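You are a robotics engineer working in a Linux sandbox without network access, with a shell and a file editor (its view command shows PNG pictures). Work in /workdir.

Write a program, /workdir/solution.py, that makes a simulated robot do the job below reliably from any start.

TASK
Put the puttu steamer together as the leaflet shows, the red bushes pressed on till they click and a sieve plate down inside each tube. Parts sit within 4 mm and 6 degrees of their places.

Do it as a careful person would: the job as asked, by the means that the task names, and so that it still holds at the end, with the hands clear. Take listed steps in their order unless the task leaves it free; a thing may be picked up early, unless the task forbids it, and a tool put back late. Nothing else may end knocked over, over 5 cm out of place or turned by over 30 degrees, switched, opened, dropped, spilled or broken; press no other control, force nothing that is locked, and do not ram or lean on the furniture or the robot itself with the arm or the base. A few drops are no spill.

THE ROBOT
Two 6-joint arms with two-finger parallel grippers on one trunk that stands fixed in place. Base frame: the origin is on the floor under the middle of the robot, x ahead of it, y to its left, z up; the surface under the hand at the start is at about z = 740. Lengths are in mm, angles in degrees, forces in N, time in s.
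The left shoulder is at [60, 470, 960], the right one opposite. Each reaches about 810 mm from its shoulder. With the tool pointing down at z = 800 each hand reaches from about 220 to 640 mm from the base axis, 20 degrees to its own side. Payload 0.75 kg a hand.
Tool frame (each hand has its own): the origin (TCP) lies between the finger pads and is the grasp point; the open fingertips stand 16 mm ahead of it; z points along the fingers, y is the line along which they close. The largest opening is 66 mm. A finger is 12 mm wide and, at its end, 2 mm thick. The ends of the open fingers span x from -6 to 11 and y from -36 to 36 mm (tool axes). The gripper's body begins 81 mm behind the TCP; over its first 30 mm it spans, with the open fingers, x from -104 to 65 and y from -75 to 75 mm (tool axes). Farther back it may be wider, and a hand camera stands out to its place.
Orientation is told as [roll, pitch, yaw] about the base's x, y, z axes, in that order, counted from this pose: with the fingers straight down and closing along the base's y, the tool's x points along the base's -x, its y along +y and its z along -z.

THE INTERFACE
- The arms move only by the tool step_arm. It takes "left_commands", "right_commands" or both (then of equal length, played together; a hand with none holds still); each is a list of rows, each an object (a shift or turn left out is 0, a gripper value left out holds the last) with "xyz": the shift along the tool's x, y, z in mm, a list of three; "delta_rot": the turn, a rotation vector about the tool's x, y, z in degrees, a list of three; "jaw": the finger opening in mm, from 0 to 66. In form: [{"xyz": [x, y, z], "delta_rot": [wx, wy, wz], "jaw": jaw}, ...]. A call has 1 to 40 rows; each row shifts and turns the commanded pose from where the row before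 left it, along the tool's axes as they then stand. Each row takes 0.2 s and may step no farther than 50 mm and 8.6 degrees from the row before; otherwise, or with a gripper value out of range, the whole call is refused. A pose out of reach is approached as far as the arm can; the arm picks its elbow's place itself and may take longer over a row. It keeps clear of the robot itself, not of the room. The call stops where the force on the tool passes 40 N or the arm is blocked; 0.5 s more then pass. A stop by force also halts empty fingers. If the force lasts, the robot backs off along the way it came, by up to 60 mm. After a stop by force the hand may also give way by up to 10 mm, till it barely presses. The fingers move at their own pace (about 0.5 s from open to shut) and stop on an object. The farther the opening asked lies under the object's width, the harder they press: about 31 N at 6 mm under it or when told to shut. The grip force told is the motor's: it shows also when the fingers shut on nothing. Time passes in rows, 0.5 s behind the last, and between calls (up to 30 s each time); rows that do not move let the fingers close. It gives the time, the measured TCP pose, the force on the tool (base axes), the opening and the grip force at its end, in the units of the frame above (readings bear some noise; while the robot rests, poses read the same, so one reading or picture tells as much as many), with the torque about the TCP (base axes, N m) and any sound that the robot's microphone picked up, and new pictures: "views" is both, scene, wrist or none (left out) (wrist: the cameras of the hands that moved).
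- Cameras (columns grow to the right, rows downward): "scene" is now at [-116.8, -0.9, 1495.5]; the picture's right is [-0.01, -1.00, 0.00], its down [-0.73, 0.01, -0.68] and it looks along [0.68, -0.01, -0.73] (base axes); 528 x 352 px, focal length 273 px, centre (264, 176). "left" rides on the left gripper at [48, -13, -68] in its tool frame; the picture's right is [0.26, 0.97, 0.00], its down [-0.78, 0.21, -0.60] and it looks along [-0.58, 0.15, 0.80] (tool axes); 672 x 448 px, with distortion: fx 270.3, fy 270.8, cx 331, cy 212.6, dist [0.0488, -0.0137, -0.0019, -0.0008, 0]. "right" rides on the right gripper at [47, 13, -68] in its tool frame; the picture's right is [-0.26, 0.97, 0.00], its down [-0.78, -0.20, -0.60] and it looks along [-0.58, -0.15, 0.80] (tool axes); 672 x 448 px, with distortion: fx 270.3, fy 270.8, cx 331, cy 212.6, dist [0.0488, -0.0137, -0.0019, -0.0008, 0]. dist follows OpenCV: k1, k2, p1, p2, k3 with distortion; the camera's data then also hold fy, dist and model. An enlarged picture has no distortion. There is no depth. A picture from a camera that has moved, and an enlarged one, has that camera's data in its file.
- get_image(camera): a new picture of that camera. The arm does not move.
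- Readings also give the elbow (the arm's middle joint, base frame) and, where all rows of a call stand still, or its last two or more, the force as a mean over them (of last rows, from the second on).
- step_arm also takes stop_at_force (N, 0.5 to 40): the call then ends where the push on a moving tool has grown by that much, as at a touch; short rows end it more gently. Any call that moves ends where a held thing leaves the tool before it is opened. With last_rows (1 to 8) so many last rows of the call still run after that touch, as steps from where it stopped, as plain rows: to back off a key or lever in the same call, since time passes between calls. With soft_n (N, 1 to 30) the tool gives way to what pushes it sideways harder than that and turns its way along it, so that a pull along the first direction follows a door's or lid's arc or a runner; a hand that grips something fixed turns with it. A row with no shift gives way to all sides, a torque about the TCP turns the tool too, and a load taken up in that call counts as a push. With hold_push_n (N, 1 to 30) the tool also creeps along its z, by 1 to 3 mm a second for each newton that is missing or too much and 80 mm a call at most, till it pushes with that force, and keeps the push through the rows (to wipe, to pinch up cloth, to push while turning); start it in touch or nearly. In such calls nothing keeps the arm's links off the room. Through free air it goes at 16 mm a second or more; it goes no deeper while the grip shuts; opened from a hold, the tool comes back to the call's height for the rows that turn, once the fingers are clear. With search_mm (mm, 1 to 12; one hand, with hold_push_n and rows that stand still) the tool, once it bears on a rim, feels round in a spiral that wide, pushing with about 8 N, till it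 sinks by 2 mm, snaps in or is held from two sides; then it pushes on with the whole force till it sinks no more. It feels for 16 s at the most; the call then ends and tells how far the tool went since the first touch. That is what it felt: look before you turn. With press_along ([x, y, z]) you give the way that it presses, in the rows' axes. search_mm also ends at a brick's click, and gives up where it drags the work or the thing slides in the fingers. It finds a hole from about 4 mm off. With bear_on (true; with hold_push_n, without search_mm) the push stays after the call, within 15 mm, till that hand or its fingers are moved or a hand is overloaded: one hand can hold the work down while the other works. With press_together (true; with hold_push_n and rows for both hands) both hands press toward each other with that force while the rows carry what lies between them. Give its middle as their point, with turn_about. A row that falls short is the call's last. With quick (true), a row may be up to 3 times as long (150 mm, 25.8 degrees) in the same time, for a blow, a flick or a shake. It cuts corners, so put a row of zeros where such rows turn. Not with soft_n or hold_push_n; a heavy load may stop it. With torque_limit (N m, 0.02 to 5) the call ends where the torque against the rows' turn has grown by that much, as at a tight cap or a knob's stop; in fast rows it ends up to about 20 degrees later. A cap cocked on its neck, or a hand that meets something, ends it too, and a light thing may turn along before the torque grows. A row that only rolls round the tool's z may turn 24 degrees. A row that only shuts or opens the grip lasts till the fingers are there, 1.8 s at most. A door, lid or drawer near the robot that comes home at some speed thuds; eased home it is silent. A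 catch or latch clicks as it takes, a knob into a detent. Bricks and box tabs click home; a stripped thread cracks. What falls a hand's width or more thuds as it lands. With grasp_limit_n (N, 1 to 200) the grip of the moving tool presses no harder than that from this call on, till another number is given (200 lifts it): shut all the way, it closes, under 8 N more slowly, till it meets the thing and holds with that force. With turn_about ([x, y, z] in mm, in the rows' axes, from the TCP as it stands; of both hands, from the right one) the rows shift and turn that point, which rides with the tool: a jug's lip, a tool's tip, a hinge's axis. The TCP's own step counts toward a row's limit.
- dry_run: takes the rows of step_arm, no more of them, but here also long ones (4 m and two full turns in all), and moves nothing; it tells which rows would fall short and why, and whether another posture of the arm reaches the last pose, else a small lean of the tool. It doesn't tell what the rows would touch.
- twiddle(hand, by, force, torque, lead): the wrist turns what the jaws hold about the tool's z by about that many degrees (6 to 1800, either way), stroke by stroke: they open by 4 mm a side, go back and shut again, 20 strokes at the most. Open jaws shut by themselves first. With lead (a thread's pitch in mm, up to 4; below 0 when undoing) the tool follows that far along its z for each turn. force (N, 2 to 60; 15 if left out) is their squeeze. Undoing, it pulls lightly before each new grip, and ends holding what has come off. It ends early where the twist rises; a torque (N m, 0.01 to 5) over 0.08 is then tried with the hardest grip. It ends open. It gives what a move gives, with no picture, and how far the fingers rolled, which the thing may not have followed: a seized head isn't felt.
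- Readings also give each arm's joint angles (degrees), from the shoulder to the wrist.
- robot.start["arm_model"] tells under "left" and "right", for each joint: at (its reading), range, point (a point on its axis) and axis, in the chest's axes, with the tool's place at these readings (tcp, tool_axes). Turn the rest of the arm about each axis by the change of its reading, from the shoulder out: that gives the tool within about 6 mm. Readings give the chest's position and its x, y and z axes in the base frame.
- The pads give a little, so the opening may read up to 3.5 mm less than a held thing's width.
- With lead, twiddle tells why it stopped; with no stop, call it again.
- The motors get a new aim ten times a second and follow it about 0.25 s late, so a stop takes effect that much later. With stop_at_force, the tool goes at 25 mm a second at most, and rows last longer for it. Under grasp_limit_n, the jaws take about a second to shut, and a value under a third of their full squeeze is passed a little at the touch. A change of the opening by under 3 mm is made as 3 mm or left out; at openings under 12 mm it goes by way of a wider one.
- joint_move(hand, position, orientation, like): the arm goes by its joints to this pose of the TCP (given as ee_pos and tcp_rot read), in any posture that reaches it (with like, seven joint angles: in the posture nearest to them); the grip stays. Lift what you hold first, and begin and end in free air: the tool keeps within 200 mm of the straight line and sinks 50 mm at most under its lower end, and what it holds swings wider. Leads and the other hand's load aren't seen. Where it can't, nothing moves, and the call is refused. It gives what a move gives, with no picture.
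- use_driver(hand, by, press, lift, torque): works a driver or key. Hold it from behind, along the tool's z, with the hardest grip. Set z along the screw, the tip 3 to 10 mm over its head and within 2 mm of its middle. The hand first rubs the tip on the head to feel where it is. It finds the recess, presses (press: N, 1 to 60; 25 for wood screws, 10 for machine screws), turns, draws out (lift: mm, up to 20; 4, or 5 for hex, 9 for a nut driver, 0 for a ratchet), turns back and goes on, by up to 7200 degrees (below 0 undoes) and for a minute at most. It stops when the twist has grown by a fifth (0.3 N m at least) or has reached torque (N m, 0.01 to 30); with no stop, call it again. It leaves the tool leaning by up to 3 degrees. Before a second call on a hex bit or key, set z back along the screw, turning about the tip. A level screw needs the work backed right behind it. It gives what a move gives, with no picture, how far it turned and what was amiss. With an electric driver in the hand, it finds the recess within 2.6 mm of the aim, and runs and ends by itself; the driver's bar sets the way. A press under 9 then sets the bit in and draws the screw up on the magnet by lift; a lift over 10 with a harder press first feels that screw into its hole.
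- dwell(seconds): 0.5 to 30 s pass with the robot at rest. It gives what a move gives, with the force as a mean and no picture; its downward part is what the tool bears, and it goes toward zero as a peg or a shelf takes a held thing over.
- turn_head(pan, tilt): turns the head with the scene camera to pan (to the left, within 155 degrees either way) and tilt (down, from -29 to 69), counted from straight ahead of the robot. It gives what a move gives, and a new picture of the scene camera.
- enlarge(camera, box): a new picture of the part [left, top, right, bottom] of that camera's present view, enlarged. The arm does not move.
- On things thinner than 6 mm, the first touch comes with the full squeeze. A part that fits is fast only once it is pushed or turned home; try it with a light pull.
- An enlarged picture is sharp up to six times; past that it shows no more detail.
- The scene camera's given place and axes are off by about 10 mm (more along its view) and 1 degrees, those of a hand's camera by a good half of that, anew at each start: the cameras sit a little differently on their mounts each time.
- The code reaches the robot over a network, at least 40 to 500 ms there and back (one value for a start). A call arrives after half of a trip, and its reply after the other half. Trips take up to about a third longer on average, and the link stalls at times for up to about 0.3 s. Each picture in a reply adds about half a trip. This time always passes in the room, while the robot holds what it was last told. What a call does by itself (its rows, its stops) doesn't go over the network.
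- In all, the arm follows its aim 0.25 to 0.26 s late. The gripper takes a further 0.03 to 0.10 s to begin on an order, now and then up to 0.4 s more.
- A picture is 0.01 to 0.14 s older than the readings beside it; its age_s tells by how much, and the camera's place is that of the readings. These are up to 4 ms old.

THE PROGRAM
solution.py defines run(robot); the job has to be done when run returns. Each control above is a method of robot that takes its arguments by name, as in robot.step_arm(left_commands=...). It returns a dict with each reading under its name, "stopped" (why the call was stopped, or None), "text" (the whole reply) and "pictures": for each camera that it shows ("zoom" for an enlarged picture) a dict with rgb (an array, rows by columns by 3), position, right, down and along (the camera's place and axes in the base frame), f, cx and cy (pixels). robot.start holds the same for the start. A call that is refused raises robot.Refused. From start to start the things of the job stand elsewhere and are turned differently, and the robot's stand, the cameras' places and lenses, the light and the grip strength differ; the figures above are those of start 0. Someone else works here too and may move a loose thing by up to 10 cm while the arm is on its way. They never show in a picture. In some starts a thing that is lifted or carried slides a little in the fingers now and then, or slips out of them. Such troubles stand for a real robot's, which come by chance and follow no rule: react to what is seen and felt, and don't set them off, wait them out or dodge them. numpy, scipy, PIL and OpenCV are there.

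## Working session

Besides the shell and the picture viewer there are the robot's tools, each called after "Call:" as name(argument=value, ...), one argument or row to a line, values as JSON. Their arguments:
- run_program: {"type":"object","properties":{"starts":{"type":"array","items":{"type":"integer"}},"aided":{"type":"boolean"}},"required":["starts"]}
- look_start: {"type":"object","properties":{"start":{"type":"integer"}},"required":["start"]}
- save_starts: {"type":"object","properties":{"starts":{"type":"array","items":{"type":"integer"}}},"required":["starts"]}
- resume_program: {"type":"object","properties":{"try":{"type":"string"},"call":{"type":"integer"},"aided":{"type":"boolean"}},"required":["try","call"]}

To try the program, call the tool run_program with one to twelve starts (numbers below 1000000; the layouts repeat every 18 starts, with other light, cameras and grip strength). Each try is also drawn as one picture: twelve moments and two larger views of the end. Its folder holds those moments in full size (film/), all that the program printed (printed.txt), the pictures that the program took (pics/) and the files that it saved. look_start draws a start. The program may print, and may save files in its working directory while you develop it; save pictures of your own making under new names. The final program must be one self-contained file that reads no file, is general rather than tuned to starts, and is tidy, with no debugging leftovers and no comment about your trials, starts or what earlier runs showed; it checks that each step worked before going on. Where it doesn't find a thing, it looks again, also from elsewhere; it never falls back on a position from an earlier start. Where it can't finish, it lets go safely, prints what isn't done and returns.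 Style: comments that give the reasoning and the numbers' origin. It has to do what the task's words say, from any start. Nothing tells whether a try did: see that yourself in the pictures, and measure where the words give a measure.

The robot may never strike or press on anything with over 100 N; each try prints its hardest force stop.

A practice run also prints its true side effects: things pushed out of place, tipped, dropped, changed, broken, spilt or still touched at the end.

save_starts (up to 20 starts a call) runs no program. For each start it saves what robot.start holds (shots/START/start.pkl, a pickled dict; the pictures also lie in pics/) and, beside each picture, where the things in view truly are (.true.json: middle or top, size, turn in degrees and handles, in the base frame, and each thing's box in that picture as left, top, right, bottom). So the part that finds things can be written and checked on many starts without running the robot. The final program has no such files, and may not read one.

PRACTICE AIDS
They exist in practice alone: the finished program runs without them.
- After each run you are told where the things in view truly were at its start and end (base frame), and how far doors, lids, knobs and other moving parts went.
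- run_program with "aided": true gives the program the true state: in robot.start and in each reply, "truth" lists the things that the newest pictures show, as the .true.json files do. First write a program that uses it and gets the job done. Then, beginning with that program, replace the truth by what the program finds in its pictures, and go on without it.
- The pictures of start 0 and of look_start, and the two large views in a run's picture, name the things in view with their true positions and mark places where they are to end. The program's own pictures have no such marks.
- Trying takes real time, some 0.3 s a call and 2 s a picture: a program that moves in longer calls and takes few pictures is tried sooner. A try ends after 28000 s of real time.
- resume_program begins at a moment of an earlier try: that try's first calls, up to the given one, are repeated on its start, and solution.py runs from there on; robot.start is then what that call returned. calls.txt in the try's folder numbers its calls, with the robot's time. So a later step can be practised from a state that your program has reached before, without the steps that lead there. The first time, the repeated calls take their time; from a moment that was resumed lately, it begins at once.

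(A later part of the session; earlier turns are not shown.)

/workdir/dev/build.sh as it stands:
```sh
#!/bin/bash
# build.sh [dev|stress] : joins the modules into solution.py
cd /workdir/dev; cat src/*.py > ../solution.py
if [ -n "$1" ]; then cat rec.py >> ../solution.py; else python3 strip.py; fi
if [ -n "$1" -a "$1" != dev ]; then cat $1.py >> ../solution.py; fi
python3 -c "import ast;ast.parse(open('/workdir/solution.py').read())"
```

```bash
cd /workdir && cat dev/src/60_arm.py dev/src/70_survey.py
```

```text
# -------------------------------------------------------------------------------------- moving

class Arm:
    """Moves one arm. Its methods take and give true poses, as the scene has them calibrated."""

    # The soft joints follow their commands with friction. Each stays put while its command is
    # within PLAY of it, apart from a droop under the weight; both were read off slow sweeps.
    PLAY = np.array([0.13, 0.95, 0.35, 0.15, 0.2, 0.15])
    DROOP = np.array([0, -1.1, -0.2, 0, -0.3, 0])
    # In N m per radian, from the force that the robot read while it pressed.
    STIFFNESS = np.array([200, 200, 200, 60, 100, 10])
    HELD_UP = 3.5  # in free air the closed loop follows within 3 mm

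    def __init__(self, body, side):
        self.body, self.side, self.scene = body, side, body.scene
        self.grip = self.scene.grips[side]
        self.aim = None  # the commanded pose in the robot's own terms, where it is known
        self.droop = self.DROOP
        self.held, self.grasp = None, None  # the part in the hand, and how it is held
        self.misses = 0  # how often it was offered to its seat in vain
        self.trying, self.failed = None, []  # the tool pose aimed at, and those that did not work

    def tool(self, joints=None):
        joints = self.body.joints[self.side] if joints is None else joints
        return self.scene.tools[self.side].pose({self.side: joints})

    def joints_for(self, tool):
        """The joint readings at which the tool truly has this pose."""
        joints = wanted = read_joints(self.side, tool)
        for _ in range(3):
            joints = joints + wanted - read_joints(self.side, self.tool(joints))
        return joints

    def planner(self, jaw=None, without=(), loaded=True):
        """A planner for the arm as it is now, with what it holds."""
        body, load = self.body, None
        if self.held and loaded:
            load = outline_balls(self.held.shape)
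            load[:, :3] = carry(self.in_hand(), load[:, :3])
        obstacles = Obstacles(self.scene, body.joints, body.jaws, self.side, [self.held, *without])
        return Planner(self, obstacles, body.jaws[self.side] if jaw is None else jaw, load)

    def in_hand(self):
        """The held part's pose in the tool frame."""
        return self.grip.local @ self.held.local

    def has(self, grasp):
        """Whether the jaws read that grasp's width, give or take the 3.5 mm that the pads yield."""
        return abs(self.body.jaws[self.side] - grasp.width) < 3.5

    def play(self, rows, **options):
        """Plays rows, in calls of the 40 that one may have. Raises Trouble at a stop or a slip."""
        for first in range(0, len(rows), 40):
            reply = self.body.call(self.body.robot.step_arm,
                                   **{f"{self.side}_commands": rows[first:first + 40]}, **options)
            if reply["stopped"] or "out of reach" in reply["text"]:
                self.aim = None
                raise Trouble(f"the {self.side} arm stopped: {reply['stopped'] or 'out of reach'}")
            if self.held and not self.has(self.grasp):
                self.aim = None
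                raise Trouble(f"the {self.held.shape.name} slipped out of the fingers")

    def anchor(self):
        """Rows count from the commanded pose, which no reading tells; a joint move sets it."""
        self.aim = read_tool(self.side, self.body.joints[self.side] + self.droop)
        angles = Rotation.from_matrix(self.aim[:3, :3] @ FINGERS_DOWN).as_euler("xyz", True)
        self.body.call(self.body.robot.joint_move, hand=self.side,
                       position=self.aim[:3, 3].tolist(), orientation=angles.tolist(),
                       like=self.body.postures[self.side])  # any other would swing the hand round

    def command(self, postures):
        """Commands the joints through these readings."""
        if self.aim is None:
            self.anchor()
        rows = []
        for joints in postures:
            aim = read_tool(self.side, joints + self.droop)
            move = inverse(self.aim) @ aim
            shift, spin = move[:3, 3], turn_vector(move[:3, :3])
            # A row may turn by 8.6 degrees; 32 mm in its 0.2 s is a gentle pace for a load.
            count = int(max(np.linalg.norm(shift) / 32, np.linalg.norm(spin) / 8.4)) + 1
            rows += [{"xyz": (shift @ turn(spin * n / count) / count).tolist(),
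                      "delta_rot": (spin / count).tolist()} for n in range(count)]
            self.aim = aim
        self.play(rows)

    def travel(self, goal, margin=30):
        planner, start = self.planner(), self.tool()
        tools = planner.way(start, goal, margin) or planner.way(start, goal, 0.6 * margin)
        if not tools:
            raise Trouble(f"no free way for the {self.side} arm")
        self.command([self.joints_for(tool) for tool in tools])

    def track(self, tool, point, gain=0.6):
        """One step in closed loop to a pose nearby: each joint is commanded past its goal by its
        play, and what it then lacks is laid to its droop. Gives the error of the tool's point."""
        before, wanted = self.body.joints[self.side], self.joints_for(tool)
        posture = wanted + self.PLAY * np.clip((wanted - before) / 0.1, -1, 1)
        self.command([posture])
        expected = np.clip(before, posture - self.PLAY, posture + self.PLAY)
        droop = self.droop + gain * (expected - self.body.joints[self.side])
        self.droop = np.clip(droop, self.DROOP - 2.5, self.DROOP + 2.5)  # more is not the weight's
        trace("track", self, tool, point, before, wanted, posture)
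        return carry(self.tool(), point) - carry(tool, point)

    def height_over(self, tool, point):
        return (carry(self.tool(), point) - carry(tool, point))[2]

    def close_in(self, tool, point, gate, within):
        """Lowers the tool till it is gate over a pose, and point within so much of the vertical.
        Steps that all go down keep the shoulder on one side of its play, where it follows well."""
        height, extra = self.height_over(tool, point), 0
        while extra < 6:
            extra += height <= gate
            height -= 0.4 if extra else np.clip(0.3 * (height - gate), 2, 20)
            error = self.track(raised(tool, height), point)
            if height <= gate and np.hypot(*error[:2]) < within:
                break
        return height

    def sink(self, tool, point, heights):
        """Goes on down through these heights till the tool is held up. Gives the height it has.
        A joint that merely sticks comes loose when the step is repeated."""
        for height in heights:
            if all(self.track(raised(tool, height), point, gain=0.35)[2] > self.HELD_UP
                   for _ in range(3)):
                break
        return self.height_over(tool, point)

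    def push(self, touch, point, force):
        """From the posture touch, presses a point of the tool straight down. Each joint is
        commanded as far as its share of the load takes; a plain shift would also push sideways."""
        heights = [carry(self.tool(touch + step), point)[2] for step in 0.01 * np.eye(7, 6)]
        levers = np.degrees(np.subtract(heights[:6], heights[6]) / 0.01) / 1000  # m per radian
        give = np.degrees(-force * levers / self.STIFFNESS)
        self.command([touch + give + self.PLAY * np.clip(give / 0.3, -1, 1)] * 2)

    def rise(self, height):
        """Straight up, slowly at first while the joints turn round in their play."""
        start, risen = self.tool(), 0
        while risen < height:
            risen = min(risen + np.clip(risen, 4, 20), height)
            self.track(raised(start, risen), 0 * Z)

    def set_jaw(self, opening, **options):
        self.play([{"jaw": float(opening)}], **options)

    def park(self):
        """High beside the table, out of the head camera's view and of the other arm's way."""
        goal = tool_at((250, 0.96 * SHOULDERS[self.side][1], 1130), 0, 0)
        if np.linalg.norm(self.tool()[:3, 3] - goal[:3, 3]) > 60:
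            self.travel(goal, margin=50)

    def viewpoint(self, target, distance, swing, tilt):
        """The tool pose from which the hand camera has target just beyond the fingertips."""
        tool = tool_at(0 * Z, bearing(target - SHOULDERS[self.side]) + swing, tilt)
        seen = carry(tool @ self.scene.cameras[self.side].local, distance * unit(Z - 0.3 * Y))
        return pose(target - seen) @ tool

    def face(self, points, distance):
        """Goes to where the hand camera has most of these points in sight, and the arm hides few
        of them from the head. Tells if it could."""
        body, scene, planner, options = self.body, self.scene, self.planner(), []
        for swing, tilt in product(range(-150, 151, 30), range(-30, 41, 14)):
            tool = self.viewpoint(points.mean(0), distance, swing, tilt)
            if planner.clear(tool, 40, slack=-5):
                joints = {**body.joints, self.side: self.joints_for(tool)}
                eyes = [scene.cameras[name].pose(joints)[:3, 3] for name in (self.side, "scene")]
                from_hand, from_head = (scene.hidden(joints, body.jaws, eye, points).mean()
                                        for eye in eyes)
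                way = np.linalg.norm(joints[self.side] - body.joints[self.side])
                if from_hand < 0.75:
                    options.append((from_hand + from_head / 2 + way / 1000, tool))
        for _, tool in sorted(options, key=lambda option: option[0])[:3]:
            with suppress(Trouble):
                self.travel(tool, margin=40)
                return True
        return False


class Body:
    """The robot's latest readings, its arms and its cameras."""

    def __init__(self, robot):
        self.robot, self.handled = robot, None  # the part that a click would come from
        self.note(robot.start)
        # Table and parts fill the head camera's picture from this tilt.
        reply = self.call(robot.turn_head, pan=0, tilt=45)
        pictures = {**robot.start["pictures"], **reply["pictures"]}
        self.scene = Scene(camera_pose(pictures["scene"]), {
            side: inverse(self.read_pose(robot.start, side)) @ camera_pose(pictures[side])
            for side in SIDES})
        self.lenses = {name: View(picture, name, self.joints, self.jaws)
                       for name, picture in pictures.items()}
        self.arms = {side: Arm(self, side) for side in SIDES}

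    @staticmethod
    def read_pose(reply, side):
        rotation = Rotation.from_euler("xyz", reply[f"{side}_tcp_rot"], degrees=True).as_matrix()
        return pose(reply[f"{side}_ee_pos"], rotation @ FINGERS_DOWN)

    def note(self, reply):
        # The robot counts the right arm's joints mirrored; here both arms count like the left.
        self.joints = {side: read_joints(side, self.read_pose(reply, side)) for side in SIDES}
        self.postures = {side: list(reply[f"{side}_joint angles"]) for side in SIDES}
        self.jaws = {side: reply[f"{side}_gripper_width"] for side in SIDES}

    def call(self, control, **arguments):
        try:
            reply = control(**arguments)
        except self.robot.Refused as refusal:
            raise Trouble(f"the robot refused: {refusal}") from refusal
        self.note(reply)
        if self.handled and any(word in str(reply.get("heard")) for word in ("snap", "click")):
            self.handled.clicked = True
        return reply

    def park(self):
        for arm in self.arms.values():
            arm.park()

    def box_around(self, camera, points):
        """The part of a camera's picture that shows these points, at most sixfold enlarged."""
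        lens = self.lenses[camera]
        pixels = lens.project(carry(inverse(self.scene.cameras[camera].pose(self.joints)), points))
        half = lens.size / 2 * np.clip((np.ptp(pixels, axis=0) / lens.size).max(), 1 / 6, 1)
        middle = np.clip((pixels.min(0) + pixels.max(0)) / 2, half, lens.size - half)
        return [*(middle - half).tolist(), *(middle + half).tolist()]

    def picture(self, camera, box=None):
        if box is None:
            return self.robot.get_image(camera=camera)["pictures"][camera]
        return self.robot.enlarge(camera=camera, box=box)["pictures"]["zoom"]

    def look(self, **wishes):
        """Views by camera name: of the given points, enlarged, or the whole picture for None."""
        self.call(self.robot.dwell, seconds=0.5)
        before = self.joints
        pictures = [self.picture(name, None if points is None else self.box_around(name, points))
                    for name, points in wishes.items()]
        # The arms creep for seconds after a move, so each picture gets readings in between.
        self.call(self.robot.dwell, seconds=0.5)
        views = []
        for number, (camera, picture) in enumerate(zip(wishes, pictures), start=1):
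            share = number / (len(pictures) + 3)
            joints = {side: before[side] + share * (self.joints[side] - before[side])
                      for side in SIDES}
            views.append(View(picture, camera, joints, self.jaws))
        return views

    def table_view(self):
        """The head camera's picture, pieced together from fourfold enlargements of the table."""
        lens = self.lenses["scene"]
        corners = list(product(TABLE_BOX[:2], TABLE_BOX[2:], [TABLE]))
        corners.append((650, 0, 1000))  # the top of the steamer, once it stands
        pixels = lens.project(carry(inverse(self.scene.cameras["scene"].pose()), np.array(corners)))
        width, height = (lens.size // 4).tolist()
        top = int(np.clip(pixels[:, 1].min(), 0, height))
        rows = min(int(np.ptp(pixels[:, 1]) / height) + 1, 3)
        tiles = [[self.picture("scene", [u, v, u + width, v + height])
                  for u in range(0, 4 * width, width)]
                 for v in range(top, top + rows * height, height)]
        whole = np.vstack([np.hstack([tile["rgb"] for tile in row]) for row in tiles])
        return View({**tiles[0][0], "rgb": whole}, "scene", self.joints, self.jaws)


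# ---------------------------------------------------------------------------- finding the parts

TABLE_BOX = (190, 800, -620, 680)  # what either arm can reach of the table
SURE = 0.6  # the share of its edges that a part has to show to count as found


def is_behind_leaflet(scene, point):
    """Whether a point is under or behind the board, whose drawings look like parts there."""
    x, y, _ = carry(inverse(scene.of(LEAFLET)[0].pose()), point)
    return x > -15 and abs(y) < BOARD_WIDTH / 2 + 15


def room_at(scene, points, without=None):
    """How far these points are from the parts on the table, as seen from above."""
    return min((cdist(points[:, :2], axis_of(part.shape, part.pose())[:, :2]).min()
                - size_of(part.shape)[0] for part in scene.loose() if part is not without),
               default=np.inf)


@lru_cache(maxsize=len(KIT))  # a view may be searched twice
def candidates(scene, view, shape, box):
    """Where in the box the view seems to show that shape, as (share of its edges, place). Coarse
    scans come first; the best places of each are scanned again in steps of 1 mm."""
    step = 4 if view.camera == "scene" else 2.5  # in either about 2 px, the edge maps' leeway
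    round_shape = shape._replace(patches=[one for one in shape.patches if one[0].at == MIDDLE])
    scans, found = [(round_shape, [0], shape.yaws, np.eye(4))], []
    if shape.toppled and scene.known_table is not None:  # at first all parts stand
        scans.append((shape, range(0, 360, 5), (-3, -1.5, 0, 1.5, 3), shape.rest))
    for coarse_shape, yaws, turns, rest in scans:
        for share, place in scene.scan(view, coarse_shape, box, step, yaws, rest=rest)[:30]:
            if share > 0.6 * SURE:
                spot = place @ inverse(rest)
                x, y = spot[:2, 3]
                found += scene.scan(view, shape, (x - 6, x + 6, y - 6, y + 6), 1,
                                    bearing(spot[:, 0]) + np.array(turns), rest=rest)[:1]
    return found


def detect(scene, view, box, spread):
    """Adds to the scene those missing parts that the view shows in the box."""
    eye = scene.cameras[view.camera].pose(view.joints)[:3, 3]
    found = [(share - scene.mistrust(shape, place), shape, place) for shape in scene.missing()
             for share, place in candidates(scene, view, shape, box)]
    # The surest first: one part's edges may pass for another's, on its place or behind it.
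    for share, shape, place in sorted(found, key=lambda one: -one[0]):
        axis, radius = axis_of(shape, place), size_of(shape)[0]
        # The point that has to be in sight, and the room that is needed; parts may touch.
        shown, needed = axis[0 if shape is SIEVE else -1], radius - 12
        if lies(place):
            shown, needed = axis[3], -10
        if (share > SURE and shape in scene.missing() and room_at(scene, axis) > needed
                and not is_behind_leaflet(scene, axis[3])
                and not scene.hidden(view.joints, view.jaws, eye, shown[None])[0]):
            debug("detect", view.camera, shape.name, round(float(share), 2), place[:2, 3].round(), lies(place))
            Thing(scene, shape, place, on_table(spread, yaw=5 * (shape is not POT)))


def survey(body):
    """Finds leaflet and parts with the head camera, which is not yet calibrated."""
    body.park()
    overview, = body.look(scene=None)
    _, place = body.scene.scan(overview, LEAFLET, (450, 830, -400, 600), 8, LEAFLET.yaws)[0]
    Thing(body.scene, LEAFLET, place, on_table(30, yaw=5))
    view = body.table_view()
    detect(body.scene, view, TABLE_BOX, spread=30)
    return view


def seek_by_hand(body):
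    """Sweeps the table with the hand cameras till no part is missing, beginning with the strip
    that the deck hides from the head."""
    for x, y in product((230, 400, 570), (570, 400, 230, 60, -110, -280, -450)):
        if not body.scene.missing():
            break
        arm = body.arms["left" if y > 0 else "right"]
        body.arms[other_side(arm.side)].park()
        if arm.face(np.array(list(product((x - 25, x + 25), (y - 60, y + 60), [TABLE + 10]))), 330):
            view, = body.look(**{arm.side: None})
            box = (max(x - 110, TABLE_BOX[0]), x + 110, y - 120, y + 120)
            detect(body.scene, view, box, spread=4)
            body.scene.fit([view])


def forget_unseen(scene, sights, spared=None):
    """Drops the parts that should have shown in a fit and did not, unless they bear others."""
    for part in scene.loose() + scene.seated():
        if sights[part].gone and part is not spared and not scene.on(part):
            debug("unseen", part.shape.name, part.pose()[:2, 3].round(), sights[part])
            scene.forget(part)


def follow_pot(scene, view, lid):
    """The pot may have been moved with all that is on it: seeks it by the rim of its lid."""
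    x, y, z = lid.pose()[:3, 3]
    share, place = scene.scan(view, LID._replace(patches=LID.patches[:1]),
                              (x - 120, x + 120, y - 120, y + 120), 4, height=z)[0]
    debug("pot moved", share, place[:3, 3] - (x, y, z))
    if share > 0.6 * SURE:  # tubes may hide a third of it
        moved = pose(place[:3, 3] - (x, y, z)) @ lid.parent.local
        scene.put(lid.parent, None, moved, on_table(4, yaw=10))


def calibration_poses(arm, count):
    """Poses from which the hand camera has several parts in sight, with the joints as far apart
    as may be, so that the error of each can be told from the others'."""
    parts = np.array([thing.pose()[:3, 3] + 30 * Z for thing in arm.scene.things
                      if thing.shape is not LEAFLET])
    planner, lens, options = arm.planner(), arm.body.lenses[arm.side], []
    for target, distance, swing, tilt in product(parts, (240, 380), (-110, -50, 0, 50, 110),
                                                 (-30, -5, 25)):
        tool = arm.viewpoint(target, distance, swing, tilt)
        seen = carry(inverse(tool @ arm.scene.cameras[arm.side].local), parts)
        pixels = lens.project(seen)
        # The fingers fill the lower half of the picture, and far parts tell little.
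        sights = (lens.inside(pixels) & (pixels[:, 1] < lens.centre[1]) & (seen[:, 2] > 0)
                  & (np.linalg.norm(seen, axis=1) < 520)).sum()
        if sights >= 3 and planner.clear(tool, 55, slack=-8):  # the arm may yet be 40 mm off
            options.append((sights, tool, arm.joints_for(tool) * (3, 2, 2, 1.5, 1.5, 0.7)))
    if not options:
        raise Trouble(f"the {arm.side} hand's camera has too few parts in reach")
    chosen = [max(options, key=lambda option: option[0])]
    while len(chosen) < count:
        chosen.append(max(options, key=lambda option: min(option[0], 6) ** 0.5 * min(
            np.linalg.norm(option[2] - other[2]) for other in chosen)))
    return [tool for _, tool, _ in chosen]


def calibrate(body, table_view):
    """Finds the errors of the arms and cameras from ten views of the parts by each hand."""
    scene, views = body.scene, [table_view]
    start = scene.snapshot()
    scene.fit(views, search=False)
    for side, arm in body.arms.items():
        arm.set_jaw(OPEN)
        for tool in calibration_poses(arm, 10):
            with suppress(Trouble):  # the other poses will do
                arm.travel(tool, margin=50)
                views += body.look(**{side: None})
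                scene.fit(views[-1:])
        arm.park()
    # The first views were weighed while the estimate was still far off; weigh all once more. Only
    # now are the cameras known well enough to tell the fingers' outline from their inner edges.
    forget_unseen(scene, scene.fit(views, fingers=True, since=start))
```

```bash
cd /workdir && cat dev/src/80_hands.py
```

```text
# -------------------------------------------------------------------------- taking and placing

PAD_X = 3.0  # the fingers' middle lies this far beside the tool's axis
FINGERTIP = np.array([6.0, 0, 16])


class Grasp(namedtuple("Grasp", "height depth width opening force tilt aside roll",
                       defaults=[200, 0, 0, 0])):
    """A way to hold a part. It is taken at that height, and so far aside from its axis, by the
    point at that depth along the tool's z. The jaws come and go with opening, squeeze with force
    and then read width. The fingers are tilted from the part's axis, then rolled about theirs."""

    @property
    def pad(self):
        """The point of the tool that takes the part. A steep tilt is for reach: by the tips."""
        return np.array([PAD_X, 0, self.depth + 3.5 * (abs(self.tilt) > 50)])

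    @property
    def hold(self):
        """The part's pose in the tool frame."""
        return (pose(self.pad, turn(self.roll * Z))
                @ inverse(tool_at((-self.aside, 0, self.height), 0, self.tilt)))

    def tilted(self, *tilts):
        return [self._replace(tilt=tilt) for tilt in tilts]


# The bush is squeezed so lightly that it stays round.
GRASPS = {"lid": Grasp(31, 4, 19.5, 40), "bush": Grasp(11.5, 9, 46.5, 60, force=1.5),
          "tube": Grasp(109, 4, 54.6, 66), "sieve": Grasp(107, 9, 11.5, 26),
          "cap": Grasp(33, 9, 17.1, 36)}
TILTS = (0, 6, 11, 15, 19, 25, 34, 43, 50, 55, 61, 70)
# At a tilt of 90 the fingers point straight down at a toppled part; far past it the hand would
# touch the part. If its top is hemmed in, it is taken by its foot, its rod or its plate's faces.
TOPPLED_TILTS = np.r_[-125:-20:9, 26:117:9]
TOPPLED_GRASPS = {
    "tube": [*GRASPS["tube"].tilted(*TOPPLED_TILTS),
             *GRASPS["tube"]._replace(height=16).tilted(*(180 - TOPPLED_TILTS[::2]))],
    "sieve": [*GRASPS["sieve"].tilted(*TOPPLED_TILTS),
              *Grasp(55, 9, 3, 22).tilted(*range(-107, -50, 18), *range(53, 110, 18)),
              *(Grasp(1, 9, 2, 24, tilt=90, aside=15, roll=roll) for roll in (-90, 90))]}
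# The height of a part's foot over that of the part it sits on, and how far over that it meets it.
SEAT_HEIGHTS = {"lid": 72, "bush": 12, "tube": 0, "sieve": 20, "cap": 116}
ENTRIES = {"lid": 8, "bush": 16, "tube": 15, "sieve": 105, "cap": 9}
DETOUR = 5  # the cost of one more taking and leaving
ASKEW = (4, 4, 8, 6, 6, 3)  # the spread of a part that has caught on the rim of its seat
Stance = namedtuple("Stance", "cost yaw")


class Seat(namedtuple("Seat", "base local")):
    """A place for a part: on another part, or on the table if base is None."""

    def pose(self):
        return self.base.pose() @ self.local if self.base else self.local


def tool_for(place, hold, yaw):
    """The tool pose of that yaw that has the held part at place; the parts are round. For a part
    on its side, yaw is the turn about its axis, from the pose that comes from above."""
    if lies(place):
        spin = yaw + bearing(-place[2]) - bearing(hold[2])
    else:
        spin = yaw - angles_of(place @ inverse(hold))[0]
    return place @ pose(rotation=turn(spin * Z)) @ inverse(hold)


def on_steamer(place):
    return place[2, 3] > TABLE + 50  # the lowest seat is the lid's, at 72


def entry_at(shape, place):
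    """How far over that place a part is clear of what it stands on."""
    return ENTRIES[shape.name] if on_steamer(place) else 4


def best_stance(planner, place, hold, rise):
    """The yaw with which the hand best gets to place, and rise up from there."""
    arm, best = planner.arm, Stance(np.inf, None)
    toward, yaws = bearing(place[:3, 3] - SHOULDERS[arm.side]), range(0, 360, 15)
    if lies(place):
        toward, yaws = 0, range(-45, 46, 15)
    for yaw in sorted(yaws, key=lambda yaw: abs(wrap(yaw - toward))):
        cost = (wrap(yaw - toward) / 100) ** 2
        if cost > best.cost:
            break
        tool = tool_for(place, hold, yaw)
        gaps = planner.gaps_over(tool, (0, rise / 2, rise))
        if gaps is not None and gaps.min() > -7:
            # The arm strays by about 2 mm, and by more near the ends of its joints' ranges.
            cost += (4 * np.exp(-gaps / 4) + 20 * np.exp(-gaps / 1.2)).sum()
            leeways = np.array([leeway(arm.joints_for(end)) for end in (tool, raised(tool, rise))])
            cost += (3 * np.exp(-leeways / 7) + 2 * np.maximum(-leeways, 0)).sum()
            for failed in arm.failed:  # keep some 40 mm or 20 degrees from what did not work
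                apart = inverse(failed) @ tool
                apart = np.r_[apart[:3, 3] / 40, turn_vector(apart[:3, :3]) / 20]
                cost += 8 * np.exp(-apart @ apart)
            if cost < best.cost:
                best = Stance(cost, yaw)
    return best


def stances_for(arm, part, place, grasps):
    """For each grasp, the best stance in which the arm takes or leaves the part at place."""
    return [best_stance(arm.planner(grasp.opening, without=[part]), place, grasp.hold,
                        entry_at(part.shape, place) + 50) for grasp in grasps]


def stance_costs(arm, part, place, grasps):
    """The costs of those stances. A slight slant is best, and a grip by the tips is less sure."""
    tilts = np.abs(wrap(np.array([grasp.tilt for grasp in grasps])))
    costs = [stance.cost for stance in stances_for(arm, part, place, grasps)]
    return costs + ((np.abs(tilts - lean_of(place)) - 10) / 35) ** 2 + (tilts > 50)


def free_spots(body, part, arms, laid=False):
    """The best places on the table for a part that these arms are to handle. If it is laid on its
    side, its top points away from the first arm or across, which suits standing it up. The table's
    edges are not known, so only the area among the places where parts stood at first is used."""
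    scene, shape, spots = body.scene, part.shape, []
    for spot, angle in product(product(range(270, 720, 30), range(-450, 600, 30), [TABLE]),
                               (-70, 0, 70) if laid else [0]):
        offsets = np.array([spot - SHOULDERS[arm.side] for arm in arms])[:, :2]
        place = pose(spot)
        if laid:
            place = pose(spot, turn((bearing(offsets[0]) + angle) * Z)) @ shape.rest
        axis = axis_of(shape, place)
        room = room_at(scene, axis, without=part) - size_of(shape)[0]
        if room > 25 and all(cv2.pointPolygonTest(scene.known_table, end[:2].tolist(), True) > -15
                             and not is_behind_leaflet(scene, end) for end in axis[[0, -1]]):
            reach = np.linalg.norm(offsets, axis=1).max()
            spots.append((min(room, 70) - 0.5 * max(reach - 540, 0), place))
    return [place for _, place in sorted(spots, key=lambda spot: -spot[0])[:18 if laid else 6]]


def routes_to(body, parts, seat):
    """The ways of standing parts to the seat, each as its cost and its first leg. A part is left
    with the tilt it was taken with. If no arm can do both, it is first left on the table: for the
    other arm, or for another tilt."""
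    arms, grasps = list(body.arms.values()), GRASPS[parts[0].shape.name].tilted(*TILTS)
    leaves = [stance_costs(arm, parts[0], seat.pose(), grasps) for arm in arms]
    routes, second = [], np.argmin(np.min(leaves, axis=1))
    for part in parts:
        takes = [stance_costs(arm, part, part.pose(), grasps) for arm in arms]
        routes += [(cost, part, arm, grasp, seat) for arm, take, leave in zip(arms, takes, leaves)
                   for grasp, cost in zip(grasps, take + leave)]
        first = np.argmin(np.min(takes, axis=1))
        if min(route[0] for route in routes) > takes[first].min() + leaves[second].min() + DETOUR:
            for place in free_spots(body, part, (arms[first], arms[second])):
                onward = min(stance_costs(arms[second], part, place, grasps) + leaves[second])
                costs = takes[first] + stance_costs(arms[first], part, place, grasps)
                routes += [(cost + DETOUR + onward, part, arms[first], grasp, Seat(None, place))
                           for grasp, cost in zip(grasps, costs)]
    return routes


def routes_upright(body, parts):
    """The ways to stand up one of these toppled parts on the table. One that lies badly for that
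    is first laid elsewhere."""
    name, routes = parts[0].shape.name, []
    easy = GRASPS[name].tilted(44, 62)
    for part, arm in product(parts, body.arms.values()):
        takes = stance_costs(arm, part, part.pose(), TOPPLED_GRASPS[name])
        worthy = np.flatnonzero(takes < takes.min() + 20)
        grasps, takes = [TOPPLED_GRASPS[name][n] for n in worthy], takes[worthy]
        upright = free_spots(body, part, [arm])
        if not (grasps and upright):
            continue
        stand = np.min([stance_costs(arm, part, place, easy) for place in upright], axis=0)
        goals = [(place, 0) for place in upright]
        goals += [(place, DETOUR + min(stance_costs(arm, part, place, easy) + stand))
                  for place in free_spots(body, part, [arm], laid=True)]
        for place, onward in goals:
            costs = takes + stance_costs(arm, part, place, grasps) + onward
            routes += [(cost, part, arm, grasp, Seat(None, place))
                       for grasp, cost in zip(grasps, costs)]
    return routes


def choose_route(body, shape, seat):
    """The first leg of the best way of a part to the seat, as (part, arm, grasp, goal). One that
    lies askew on the steamer goes first; toppled ones go last, when there is more room."""
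    parts = [part for part in body.scene.loose() if part.shape is shape]
    astray = [part for part in parts if on_steamer(part.pose())]
    standing = astray or [part for part in parts if not lies(part.pose())]
    routes = routes_to(body, standing, seat) if standing else routes_upright(body, parts)
    cost, *leg = min(routes, key=lambda route: route[0], default=[np.inf])
    if cost == np.inf:
        raise Trouble(f"neither arm can bring a {shape.name} to its place")
    debug("route", leg[0].shape.name, leg[0].pose()[:2, 3].round(), "LYING" * int(lies(leg[0].pose())), round(cost, 1), leg[1].side, leg[2].height, leg[2].tilt,
          leg[3].pose()[:3, 3].round())
    return leg


def hover_over(arm, tool, lowest):
    """Goes over a tool pose, as low as the arm may travel."""
    planner, arm.trying = arm.planner(), tool
    height = next((height for height in np.arange(lowest, lowest + 160, 12)
                   if planner.clear(raised(tool, height), planner.margins(22), slack=5)), lowest)
    arm.travel(raised(tool, height))


def room_around(place):
    """The corners of a box that holds the tallest part at that place, and its neighbours."""
    return place[:3, 3] + np.array(list(product((-70, 70), (-90, 90), (-10, 150))))


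def points_on(part):
    return carry(part.pose(), outline_balls(part.shape)[:, :3])


def inspect(body, arm, part, around, jump=None):
    """Measures anew what the arm's camera shows, and the head's around a place. The part may have
    slid in the hand, or else moved by jump. Gives the Sight of each thing."""
    scene = body.scene
    scene.loosen(scene.tools[arm.side], (0.4, 0.4, 0.4, 0.1, 0.1, 0.1))  # beyond the arm's model
    doubts = [(part, jump, part)] if jump else []
    if part is arm.held:
        scene.loosen(arm.grip, (0.8, 0.3, 0.8, 0.3, 0.8, 0.6))
        doubts = [(arm.grip, (6, 0.5, 6, 2, 8, 3), part)]
        if part.shape is BUSH:  # the pads give by 1 mm; the rest is the rubber's squash
            part.squash[1, 1] = min(1, (body.jaws[arm.side] + 1) / (2 * size_of(BUSH)[0]))
    # The pot slides easily, and all the rest with it.
    doubts += [(pot, on_table(8, yaw=4), lid) for pot in scene.of(POT) for lid in scene.on(pot)]
    sights = scene.fit_doubting(body.look(**{arm.side: None, "scene": room_around(around)}), doubts)
    trace("inspect", body, part, sights)
    return sights


def lose(scene, part):
    scene.forget(part)
    raise Trouble(f"the {part.shape.name} is not where it was")


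def approach(body, arm, part, tool, lowest):
    """Hovers over a tool pose at a loose part, and measures where that part now is."""
    arm.set_jaw(OPEN)
    hover_over(arm, tool, lowest)
    body.scene.loosen(part, on_table(2, yaw=2))
    sight = inspect(body, arm, part, part.pose(), jump=on_table(10, yaw=10))[part]
    if sight.due < 40 and arm.face(points_on(part), 230):
        sight = inspect(body, arm, part, part.pose())[part]
        hover_over(arm, tool, lowest)
    if sight.share < (0.3 if lies(part.pose()) else 0.45):  # on its side it mirrors the table
        body.scene.errors_of_sight.append((part.shape, part.pose()[:3, 3]))
        lose(body.scene, part)


def take(body, arm, part, grasp):
    """Takes up a loose part, and measures how it lies in the hand."""
    scene, hold, pad = body.scene, grasp.hold, grasp.pad
    (_, yaw), = stances_for(arm, part, part.pose(), [grasp])
    radius, top = size_of(part.shape)
    # At entry the fingertips are level with its top; lift takes it well clear of where it stood.
    entry = (radius if lies(part.pose()) else top - grasp.height) + FINGERTIP[2] - pad[2]
    lift = entry_at(part.shape, part.pose()) + 40
    approach(body, arm, part, tool_for(part.pose(), hold, yaw), entry + 35)
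    tool = tool_for(part.pose(), hold, yaw)
    arm.set_jaw(grasp.opening)
    height = arm.close_in(tool, pad, entry + 3, within=1.5)
    sights = scene.fit(body.look(**{arm.side: None}))
    trace("inspect", body, part, sights)
    # Someone may have taken it from under the hand. From so near, few edges match in any case.
    if sights[part].gone and sights[part].share < 0.15:
        lose(scene, part)
    if arm.sink(tool, pad, np.linspace(height, 0, int(height / 3) + 2)[1:]) > 3.5:
        raise Trouble(f"the fingers met something over the {part.shape.name}")
    arm.set_jaw(0, grasp_limit_n=grasp.force)
    debug("width", body.jaws[arm.side], "off", carry(inverse(arm.tool()), carry(tool, pad)) - pad)
    if not arm.has(grasp):
        raise Trouble(f"the fingers missed the {part.shape.name}")
    # The closing fingers bring the part to their middle. All but the lid are round, and are told
    # with their y along the fingers' from now on.
    held = inverse(arm.tool() @ pose(pad)) @ part.pose()
    held[1, 3] -= carry(held @ inverse(hold), pad)[1]
    if part.round:
        held = held @ pose(rotation=turn((bearing(held[1]) - 90) * Z))
    sag = 5 if lies(part.pose()) else 0.7  # held by one end, a lying part swings down a little
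    scene.put(arm.grip, scene.tools[arm.side], pose(pad), (1, 0.7, 1, 0.5, sag, 0.7))
    scene.put(part, arm.grip, held, (0, 0, 0, 0, 0, 3))
    arm.held, arm.grasp, arm.misses, part.clicked = part, grasp, 0, False
    arm.rise(lift)
    inspect(body, arm, part, part.pose(body.joints))


def stance_to_leave(arm, seat):
    shape, place = arm.held.shape, seat.pose()
    planner = arm.planner(arm.grasp.opening, loaded=False)
    return best_stance(planner, place, arm.in_hand(), entry_at(shape, place) + 45)


def leave(body, arm, seat, aside=(0, 0)):
    """Sets the held part down in its seat, aiming aside by so much along and across the hand."""
    part = body.handled = arm.held
    name = part.shape.name
    entry, yaw = entry_at(part.shape, seat.pose()), stance_to_leave(arm, seat).yaw
    if yaw is None:
        raise Trouble(f"the {arm.side} arm cannot set the {name} down as it holds it")
    hover_over(arm, tool_for(seat.pose(), arm.in_hand(), yaw), entry + 35)
    sights = inspect(body, arm, part, raised(seat.pose(), entry / 2))
    if seat.base and sights[seat.base].gone:
        raise Lost(f"the {seat.base.shape.name} is not where it was")
    tool = pose(turn(yaw * Z) @ (*aside, 0)) @ tool_for(seat.pose(), arm.in_hand(), yaw)
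    foot = arm.in_hand()[:3, 3]
    height = arm.close_in(tool, foot, entry + 4, within=0.7 if seat.base else 2)
    # Short steps where it meets the rim and the seat, longer ones between. A bush stops early.
    heights = np.r_[np.arange(height - 2.5, max(entry - 8, 0), -2.5), np.arange(entry - 12, 6, -6),
                    np.arange(np.clip(entry - 9, 0, 6), -5 + 4 * (part.shape is BUSH), -2.5)]
    height = arm.sink(tool, foot, heights)
    debug("rests at", round(height, 1))
    if height > np.clip(entry - 4, 4, 12):  # once past the rim, a part finds its way
        raise Trouble(f"the {name} stays {height:.0f} mm over its place")
    arm.held, part.squash = None, np.eye(4)
    put_in(body.scene, part, seat, part.pose(body.joints))
    arm.set_jaw(arm.grasp.opening)
    arm.rise(50)
    check_seated(body, arm, part)


def put_in(scene, part, seat, like):
    """Takes it that the part sits in the seat, turned about its axis as in the pose like."""
    spin = bearing((inverse(seat.pose()) @ like)[:, 0])
    spread = (1, 1, 0.5, 0.2, 0.2, 2) if seat.base else on_table(2, yaw=2)
    scene.put(part, seat.base, seat.local @ pose(rotation=turn(spin * Z)), spread)
    part.seat = seat


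def set_loose(scene, part):
    """Takes it that the part merely lies where it is, and has to be taken anew."""
    scene.put(part, None, part.pose(), ASKEW)
    part.home = False


def sits_right(part):
    """Whether a part is within the task's 4 mm and 6 degrees of its seat, less the measuring error.
    A bush that is yet to be pressed need only be on its nozzle."""
    off = inverse(part.seat.local) @ part.local
    debug("sits", part.shape.name, off[:3, 3], round(lean_of(off), 1))
    if part.shape is BUSH and not part.clicked:
        return np.hypot(*off[:2, 3]) < 3.5 and off[2, 3] < 9 and lean_of(off) < 12
    return np.linalg.norm(off[:3, 3]) < 3.5 and lean_of(off) < 4.5


def check_seated(body, arm, part):
    """Raises Trouble unless the pictures show the part in its seat. What seems amiss from where
    the hand is, is looked at once more from elsewhere."""
    scene, seat = body.scene, part.seat
    jump = ASKEW if seat.base else on_table(8, yaw=4)
    for again in (False, True):
        put_in(scene, part, seat, part.pose())
        if again:
            arm.face(points_on(part), 230)
        sight = inspect(body, arm, part, seat.pose(), jump)[part]
        if not sight.gone and (not seat.base or sits_right(part)):
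            return
    if sight.gone:
        lose(scene, part)
    set_loose(scene, part)
    raise Trouble(f"the {part.shape.name} does not sit right")


def press(body, bush):
    """Presses a bush home with a fingertip on either side of the nozzle, till it clicks."""
    seat, opening, options = bush.seat, 39, []  # the opening is midway across the rubber
    for arm in body.arms.values():
        planner = arm.planner(opening, without=[bush])
        way = np.linalg.norm(arm.tool()[:2, 3] - seat.pose()[:2, 3])
        for tilt in TILTS:
            hold = pose(FINGERTIP) @ inverse(tool_at(size_of(BUSH)[1] * Z, 0, tilt))
            cost, yaw = best_stance(planner, seat.pose(), hold, 40)
            options.append((cost + (tilt / 30) ** 2 + way / 300, arm, hold, yaw))
    _, arm, hold, yaw = min(options, key=lambda option: option[0])
    if yaw is None:
        raise Trouble("neither arm can press the bush")
    body.handled = bush
    body.arms[other_side(arm.side)].park()
    hover_over(arm, tool_for(seat.pose(), hold, yaw), 35)
    if inspect(body, arm, bush, seat.pose())[bush].gone:
        raise Lost("the bush is not where it was")
    tool = tool_for(seat.pose(), hold, yaw)
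    arm.set_jaw(opening)
    height = arm.close_in(tool, FINGERTIP, 9, within=1)
    arm.sink(tool, FINGERTIP, np.arange(height - 2.5, -3, -2.5))
    touch = body.joints[arm.side]
    for force in range(12, 37, 4):  # push fits take up to 30 N, and the robot stops at 40
        if not bush.clicked:
            arm.push(touch, FINGERTIP, force)
            debug("pressed", force, _R.last[arm.side + "_wrist_force"])
    arm.command([touch])
    arm.rise(50)
    body.scene.loosen(seat.base.parent, on_table(1, yaw=0.5))
    check_seated(body, arm, bush)
    if not bush.clicked:
        raise Trouble("the bush did not click")
```

```bash
cd /workdir && cat dev/src/90_run.py; cat dev/strip.py
```

```text
# -------------------------------------------------------------------------------------- the job

# The leaflet's steps: which part goes on which, and where.
STEPS = ((LID, POT, [MIDDLE]), (BUSH, LID, NOZZLES), (TUBE, BUSH, [MIDDLE]),
         (SIEVE, TUBE, [MIDDLE]), (CAP, TUBE, [MIDDLE]))
# Where to aim when a part keeps landing on the rim of its seat, along and across the hand.
AIMS = ((0, 0), (0, 0), (2, 0), (-2, 0), (0, 2), (0, -2))
PATIENCE = 12  # moves and troubles per part: all the aims, a new grip, and some to spare


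def part_in(scene, shape, seat):
    return next((part for part in scene.on(seat.base) if part.shape is shape
                 and np.allclose(part.seat.local, seat.local)), None)


def next_step(scene):
    """The next shape and seat to be done, far seats first so that the near parts hide nothing."""
    for shape, base_shape, spots in STEPS:
        seats = [Seat(base, pose((*at, SEAT_HEIGHTS[shape.name])))
                 for base in scene.of(base_shape) for at in spots]
        seats.sort(key=lambda seat: (not part_in(scene, shape, seat), -seat.pose()[0, 3]))
        for seat in seats:
            part = part_in(scene, shape, seat)
            if not (part and part.home):
                return shape, seat
    return None


def arm_near(body, seat):
    return body.arms["left" if seat.pose()[1, 3] > 0 else "right"]


def seek_at_seat(body, shape, seat):
    """A part that slipped out over its seat may have landed in it, cocked on it, or beside it."""
    scene, (x, y, z), radius = body.scene, seat.pose()[:3, 3], size_of(shape)[0]
    view, = body.look(scene=np.vstack([room_around(seat.pose()), points_on(seat.base)]))
    taken = [other.pose()[:2, 3] for other in scene.seated() if other.shape is shape]
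    reach = 126 if shape is BUSH else 18  # only a bush finds room elsewhere on the lid
    box = (x - reach, x + reach, y - reach, y + reach)
    places = [place for _, place in scene.scan(view, shape, box, 1.5, shape.yaws, z + 2)
              if all(np.linalg.norm(place[:2, 3] - at) > 40 for at in taken)]
    if shape is SIEVE:  # only its knob shows, but the tube keeps its plate in the middle
        places = []
    # It may lean any way, with one side of its foot on a rim.
    leans = [np.eye(4)] + [pose(0.3 * radius * Z, turn(18 * turn(angle * Z)[:, 0]))
                           for angle in range(0, 360, 60) if shape is not LID]
    part = Thing(scene, shape, seat.pose(), np.zeros(6))
    put_in(scene, part, seat, seat.pose())
    # The head alone cannot tell higher from nearer, so a hand looks from another side.
    views, arm = [view], arm_near(body, seat)
    if arm.face(points_on(part), 260):
        views += body.look(**{arm.side: None})
    before, best, state = scene.snapshot(), 0.52, None
    for place, lean in product([seat.pose(), *places[:2]], leans):
        scene.restore(before)
        scene.put(part, seat.base, inverse(seat.base.pose()) @ place @ lean, ASKEW)
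        share = scene.fit(views)[part].share - scene.mistrust(shape, part.pose())
        if share > best + 0.03:  # the plainest guess stands unless another is clearly better
            best, state = share, scene.snapshot()
    scene.restore(state or before)
    debug("at seat?", shape.name, best, (inverse(seat.local) @ part.local)[:3, 3], lean_of(part.local))
    if not state:
        scene.forget(part)
    elif not sits_right(part):
        set_loose(scene, part)


def seek(body):
    """Looks the table over with the head, and seeks what is missing then also with the hands.
    Tells if all parts are found."""
    scene = body.scene
    body.park()
    view = body.table_view()
    sights = scene.fit([view])
    for lid in scene.of(LID):
        if lid in scene.seated() and sights[lid].gone:
            follow_pot(scene, view, lid)
            sights = scene.fit([view])
    shape, seat = next_step(scene) or (None, None)
    forget_unseen(scene, sights, spared=seat and seat.base)  # a dropped part may be hiding that
    detect(scene, view, TABLE_BOX, spread=4)
    if shape in scene.missing() and not part_in(scene, shape, seat):
        seek_at_seat(body, shape, seat)
    forget_unseen(scene, scene.fit([view], search=False))
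    detect(scene, view, TABLE_BOX, spread=4)
    seek_by_hand(body)
    return not scene.missing()


def spot_for_held(body, arm):
    """The best place on the table for what the arm holds; on its side only if need be."""
    places = free_spots(body, arm.held, body.arms.values()) + free_spots(body, arm.held, [arm])
    if arm.held.shape.toppled:
        places += free_spots(body, arm.held, [arm], laid=True)
    if not places:
        raise Trouble("there is no room on the table")
    spots = [Seat(None, place) for place in places]
    return spots[np.argmin([stance_to_leave(arm, spot).cost + 0.3 * rank + 25 * lies(spot.local)
                            for rank, spot in enumerate(spots)])]


def advance(body, shape, seat):
    """Brings a part one move nearer to being home in the seat."""
    scene = body.scene
    arm = next((arm for arm in body.arms.values() if arm.held), None)
    part = arm.held if arm else part_in(scene, shape, seat)
    if arm:  # an earlier try at leaving it failed
        arm.misses += 1
        if part.shape is shape and arm.misses < len(AIMS) and stance_to_leave(arm, seat).cost < 25:
            leave(body, arm, seat, AIMS[arm.misses])
        else:
            leave(body, arm, spot_for_held(body, arm))
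    elif not part:
        body.park()
        part, arm, grasp, goal = choose_route(body, shape, seat)
        take(body, arm, part, grasp)
        leave(body, arm, goal)
    elif shape is BUSH and not part.clicked:
        press(body, part)
    else:  # it is in its seat, but was not checked there or has come into doubt
        body.park()
        check_seated(body, arm_near(body, seat), part)
    part.home = part in scene.seated() and (part.clicked or part.shape is not BUSH)
    for arm in body.arms.values():
        arm.trying = None


def review(body):
    """Looks the steamer over with the hands away. What seems off is to be checked once more."""
    scene, parts = body.scene, body.scene.seated()
    body.park()
    views = body.look(scene=np.vstack([room_around(part.pose()) for part in parts]))
    sights = scene.fit_doubting(views, [(part, ASKEW, part) for part in parts])
    debug("review", [(part.shape.name, round(sights[part].share, 2), int(sights[part].due)) for part in parts])
    for part in parts:
        part.home = not sights[part].gone and sits_right(part)


def recover(body, trouble):
    """Finds out what the hands still hold after a trouble, and draws them up."""
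    print(trouble)
    debug("TROUBLE", trouble)
    with suppress(Trouble):
        body.call(body.robot.dwell, seconds=1)  # emptied fingers need the time to shut
        for arm in body.arms.values():
            if arm.held and not arm.has(arm.grasp):
                body.scene.forget(arm.held)
                arm.held = None
            tool, arm.trying = arm.trying, None
            if tool is not None:
                arm.failed.append(tool)
                if not arm.held:
                    arm.set_jaw(min(body.jaws[arm.side] + 15, OPEN))
                if np.linalg.norm(arm.tool()[:2, 3] - tool[:2, 3]) < 30:
                    arm.rise(40)


def assemble(body):
    """Works through the steps till all parts are home, or one of them has used up the patience."""
    scene, lost, most_home, idle = body.scene, False, 0, 0
    while idle < PATIENCE:
        try:
            if (lost or scene.missing()) and not (seek(body) or seek(body)):
                print(f"a {scene.missing()[0].name} is not found")
                return
            lost = False
            if scene.known_table is None:
                scene.known_table = cv2.convexHull(
                    np.float32([part.pose()[:2, 3] for part in scene.loose()]))
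            if not next_step(scene):
                review(body)
            step = next_step(scene)
            if not step:
                return
            advance(body, *step)
        except Trouble as trouble:
            lost = lost or isinstance(trouble, Lost)
            recover(body, trouble)
        home = sum(part.home for part in scene.seated())
        idle, most_home = (0, home) if home > most_home else (idle + 1, most_home)


def withdraw(body):
    """Puts down what is still held, and takes the hands away."""
    body.scene.wanted = ()  # a missing part must not keep the hands off the table now
    for arm, _ in product(body.arms.values(), range(3)):
        try:
            if arm.held:
                leave(body, arm, spot_for_held(body, arm))
            arm.park()
        except Trouble as trouble:
            recover(body, trouble)


def run(robot):
    body = Body(robot)
    try:
        calibrate(body, survey(body))
        seek_by_hand(body)
        assemble(body)
    except Trouble as trouble:
        recover(body, trouble)
    withdraw(body)
    home = [part.shape.name for part in body.scene.seated() if part.home]
    undone = [f"{shape.name} ({count - home.count(shape.name)} of {count})" for shape, count in KIT
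              if shape is not POT and home.count(shape.name) < count]
    print("not in place: " + ", ".join(undone) if undone else "the steamer is put together")
    report(body)


import ast,re
p='/workdir/solution.py'; s=open(p).read(); L=s.split('\n'); drop=set()
for n in ast.walk(ast.parse(s)):
    if isinstance(n,ast.Expr) and isinstance(n.value,ast.Call) and getattr(n.value.func,'id','') in('debug','trace','report'):
        drop|=set(range(n.lineno-1,n.end_lineno))
s='\n'.join(l for i,l in enumerate(L) if i not in drop).rstrip('\n')+'\n'
assert not re.search(r'\b(debug|trace|report|_R)\b',s)
ast.parse(s); open(p,'w').write(s)
```

```bash
cd /workdir && cp -r dev/src dev/src_039 && dev/build.sh && awk 'length>100' solution.py | wc -l; wc -l solution.py; python3 -m pyflakes solution.py 2>&1 | head; python3 - <<'E'
import ast,re
s=open('/workdir/solution.py').read()
t=ast.parse(s)
names=set()
for n in ast.walk(t):
    if isinstance(n,(ast.FunctionDef,ast.ClassDef)): names.add(n.name)
    if isinstance(n,ast.Name) and isinstance(n.ctx,ast.Store): names.add(n.id)
    if isinstance(n,ast.Attribute) and isinstance(n.ctx,ast.Store): names.add(n.attr)
    if isinstance(n,ast.arg): names.add(n.arg)
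for k in sorted(names):
    if len(re.findall(r'\b'+k+r'\b',s))<2: print('once',k)
E
grep -n -i -E "truth|trial|start [0-9]|earlier run|debug" solution.py; md5sum solution.py; ls runs | tail -3; df -h /workdir | tail -1
```

```text
0
1949 solution.py
python3.13: No module named pyflakes
once __dict__
once __len__
06b35441f540ffa7e815aeacf05131e9  solution.py
039_start111
039_start112
039_start115
/dev/vda        252G   23G   59G  28% /
```

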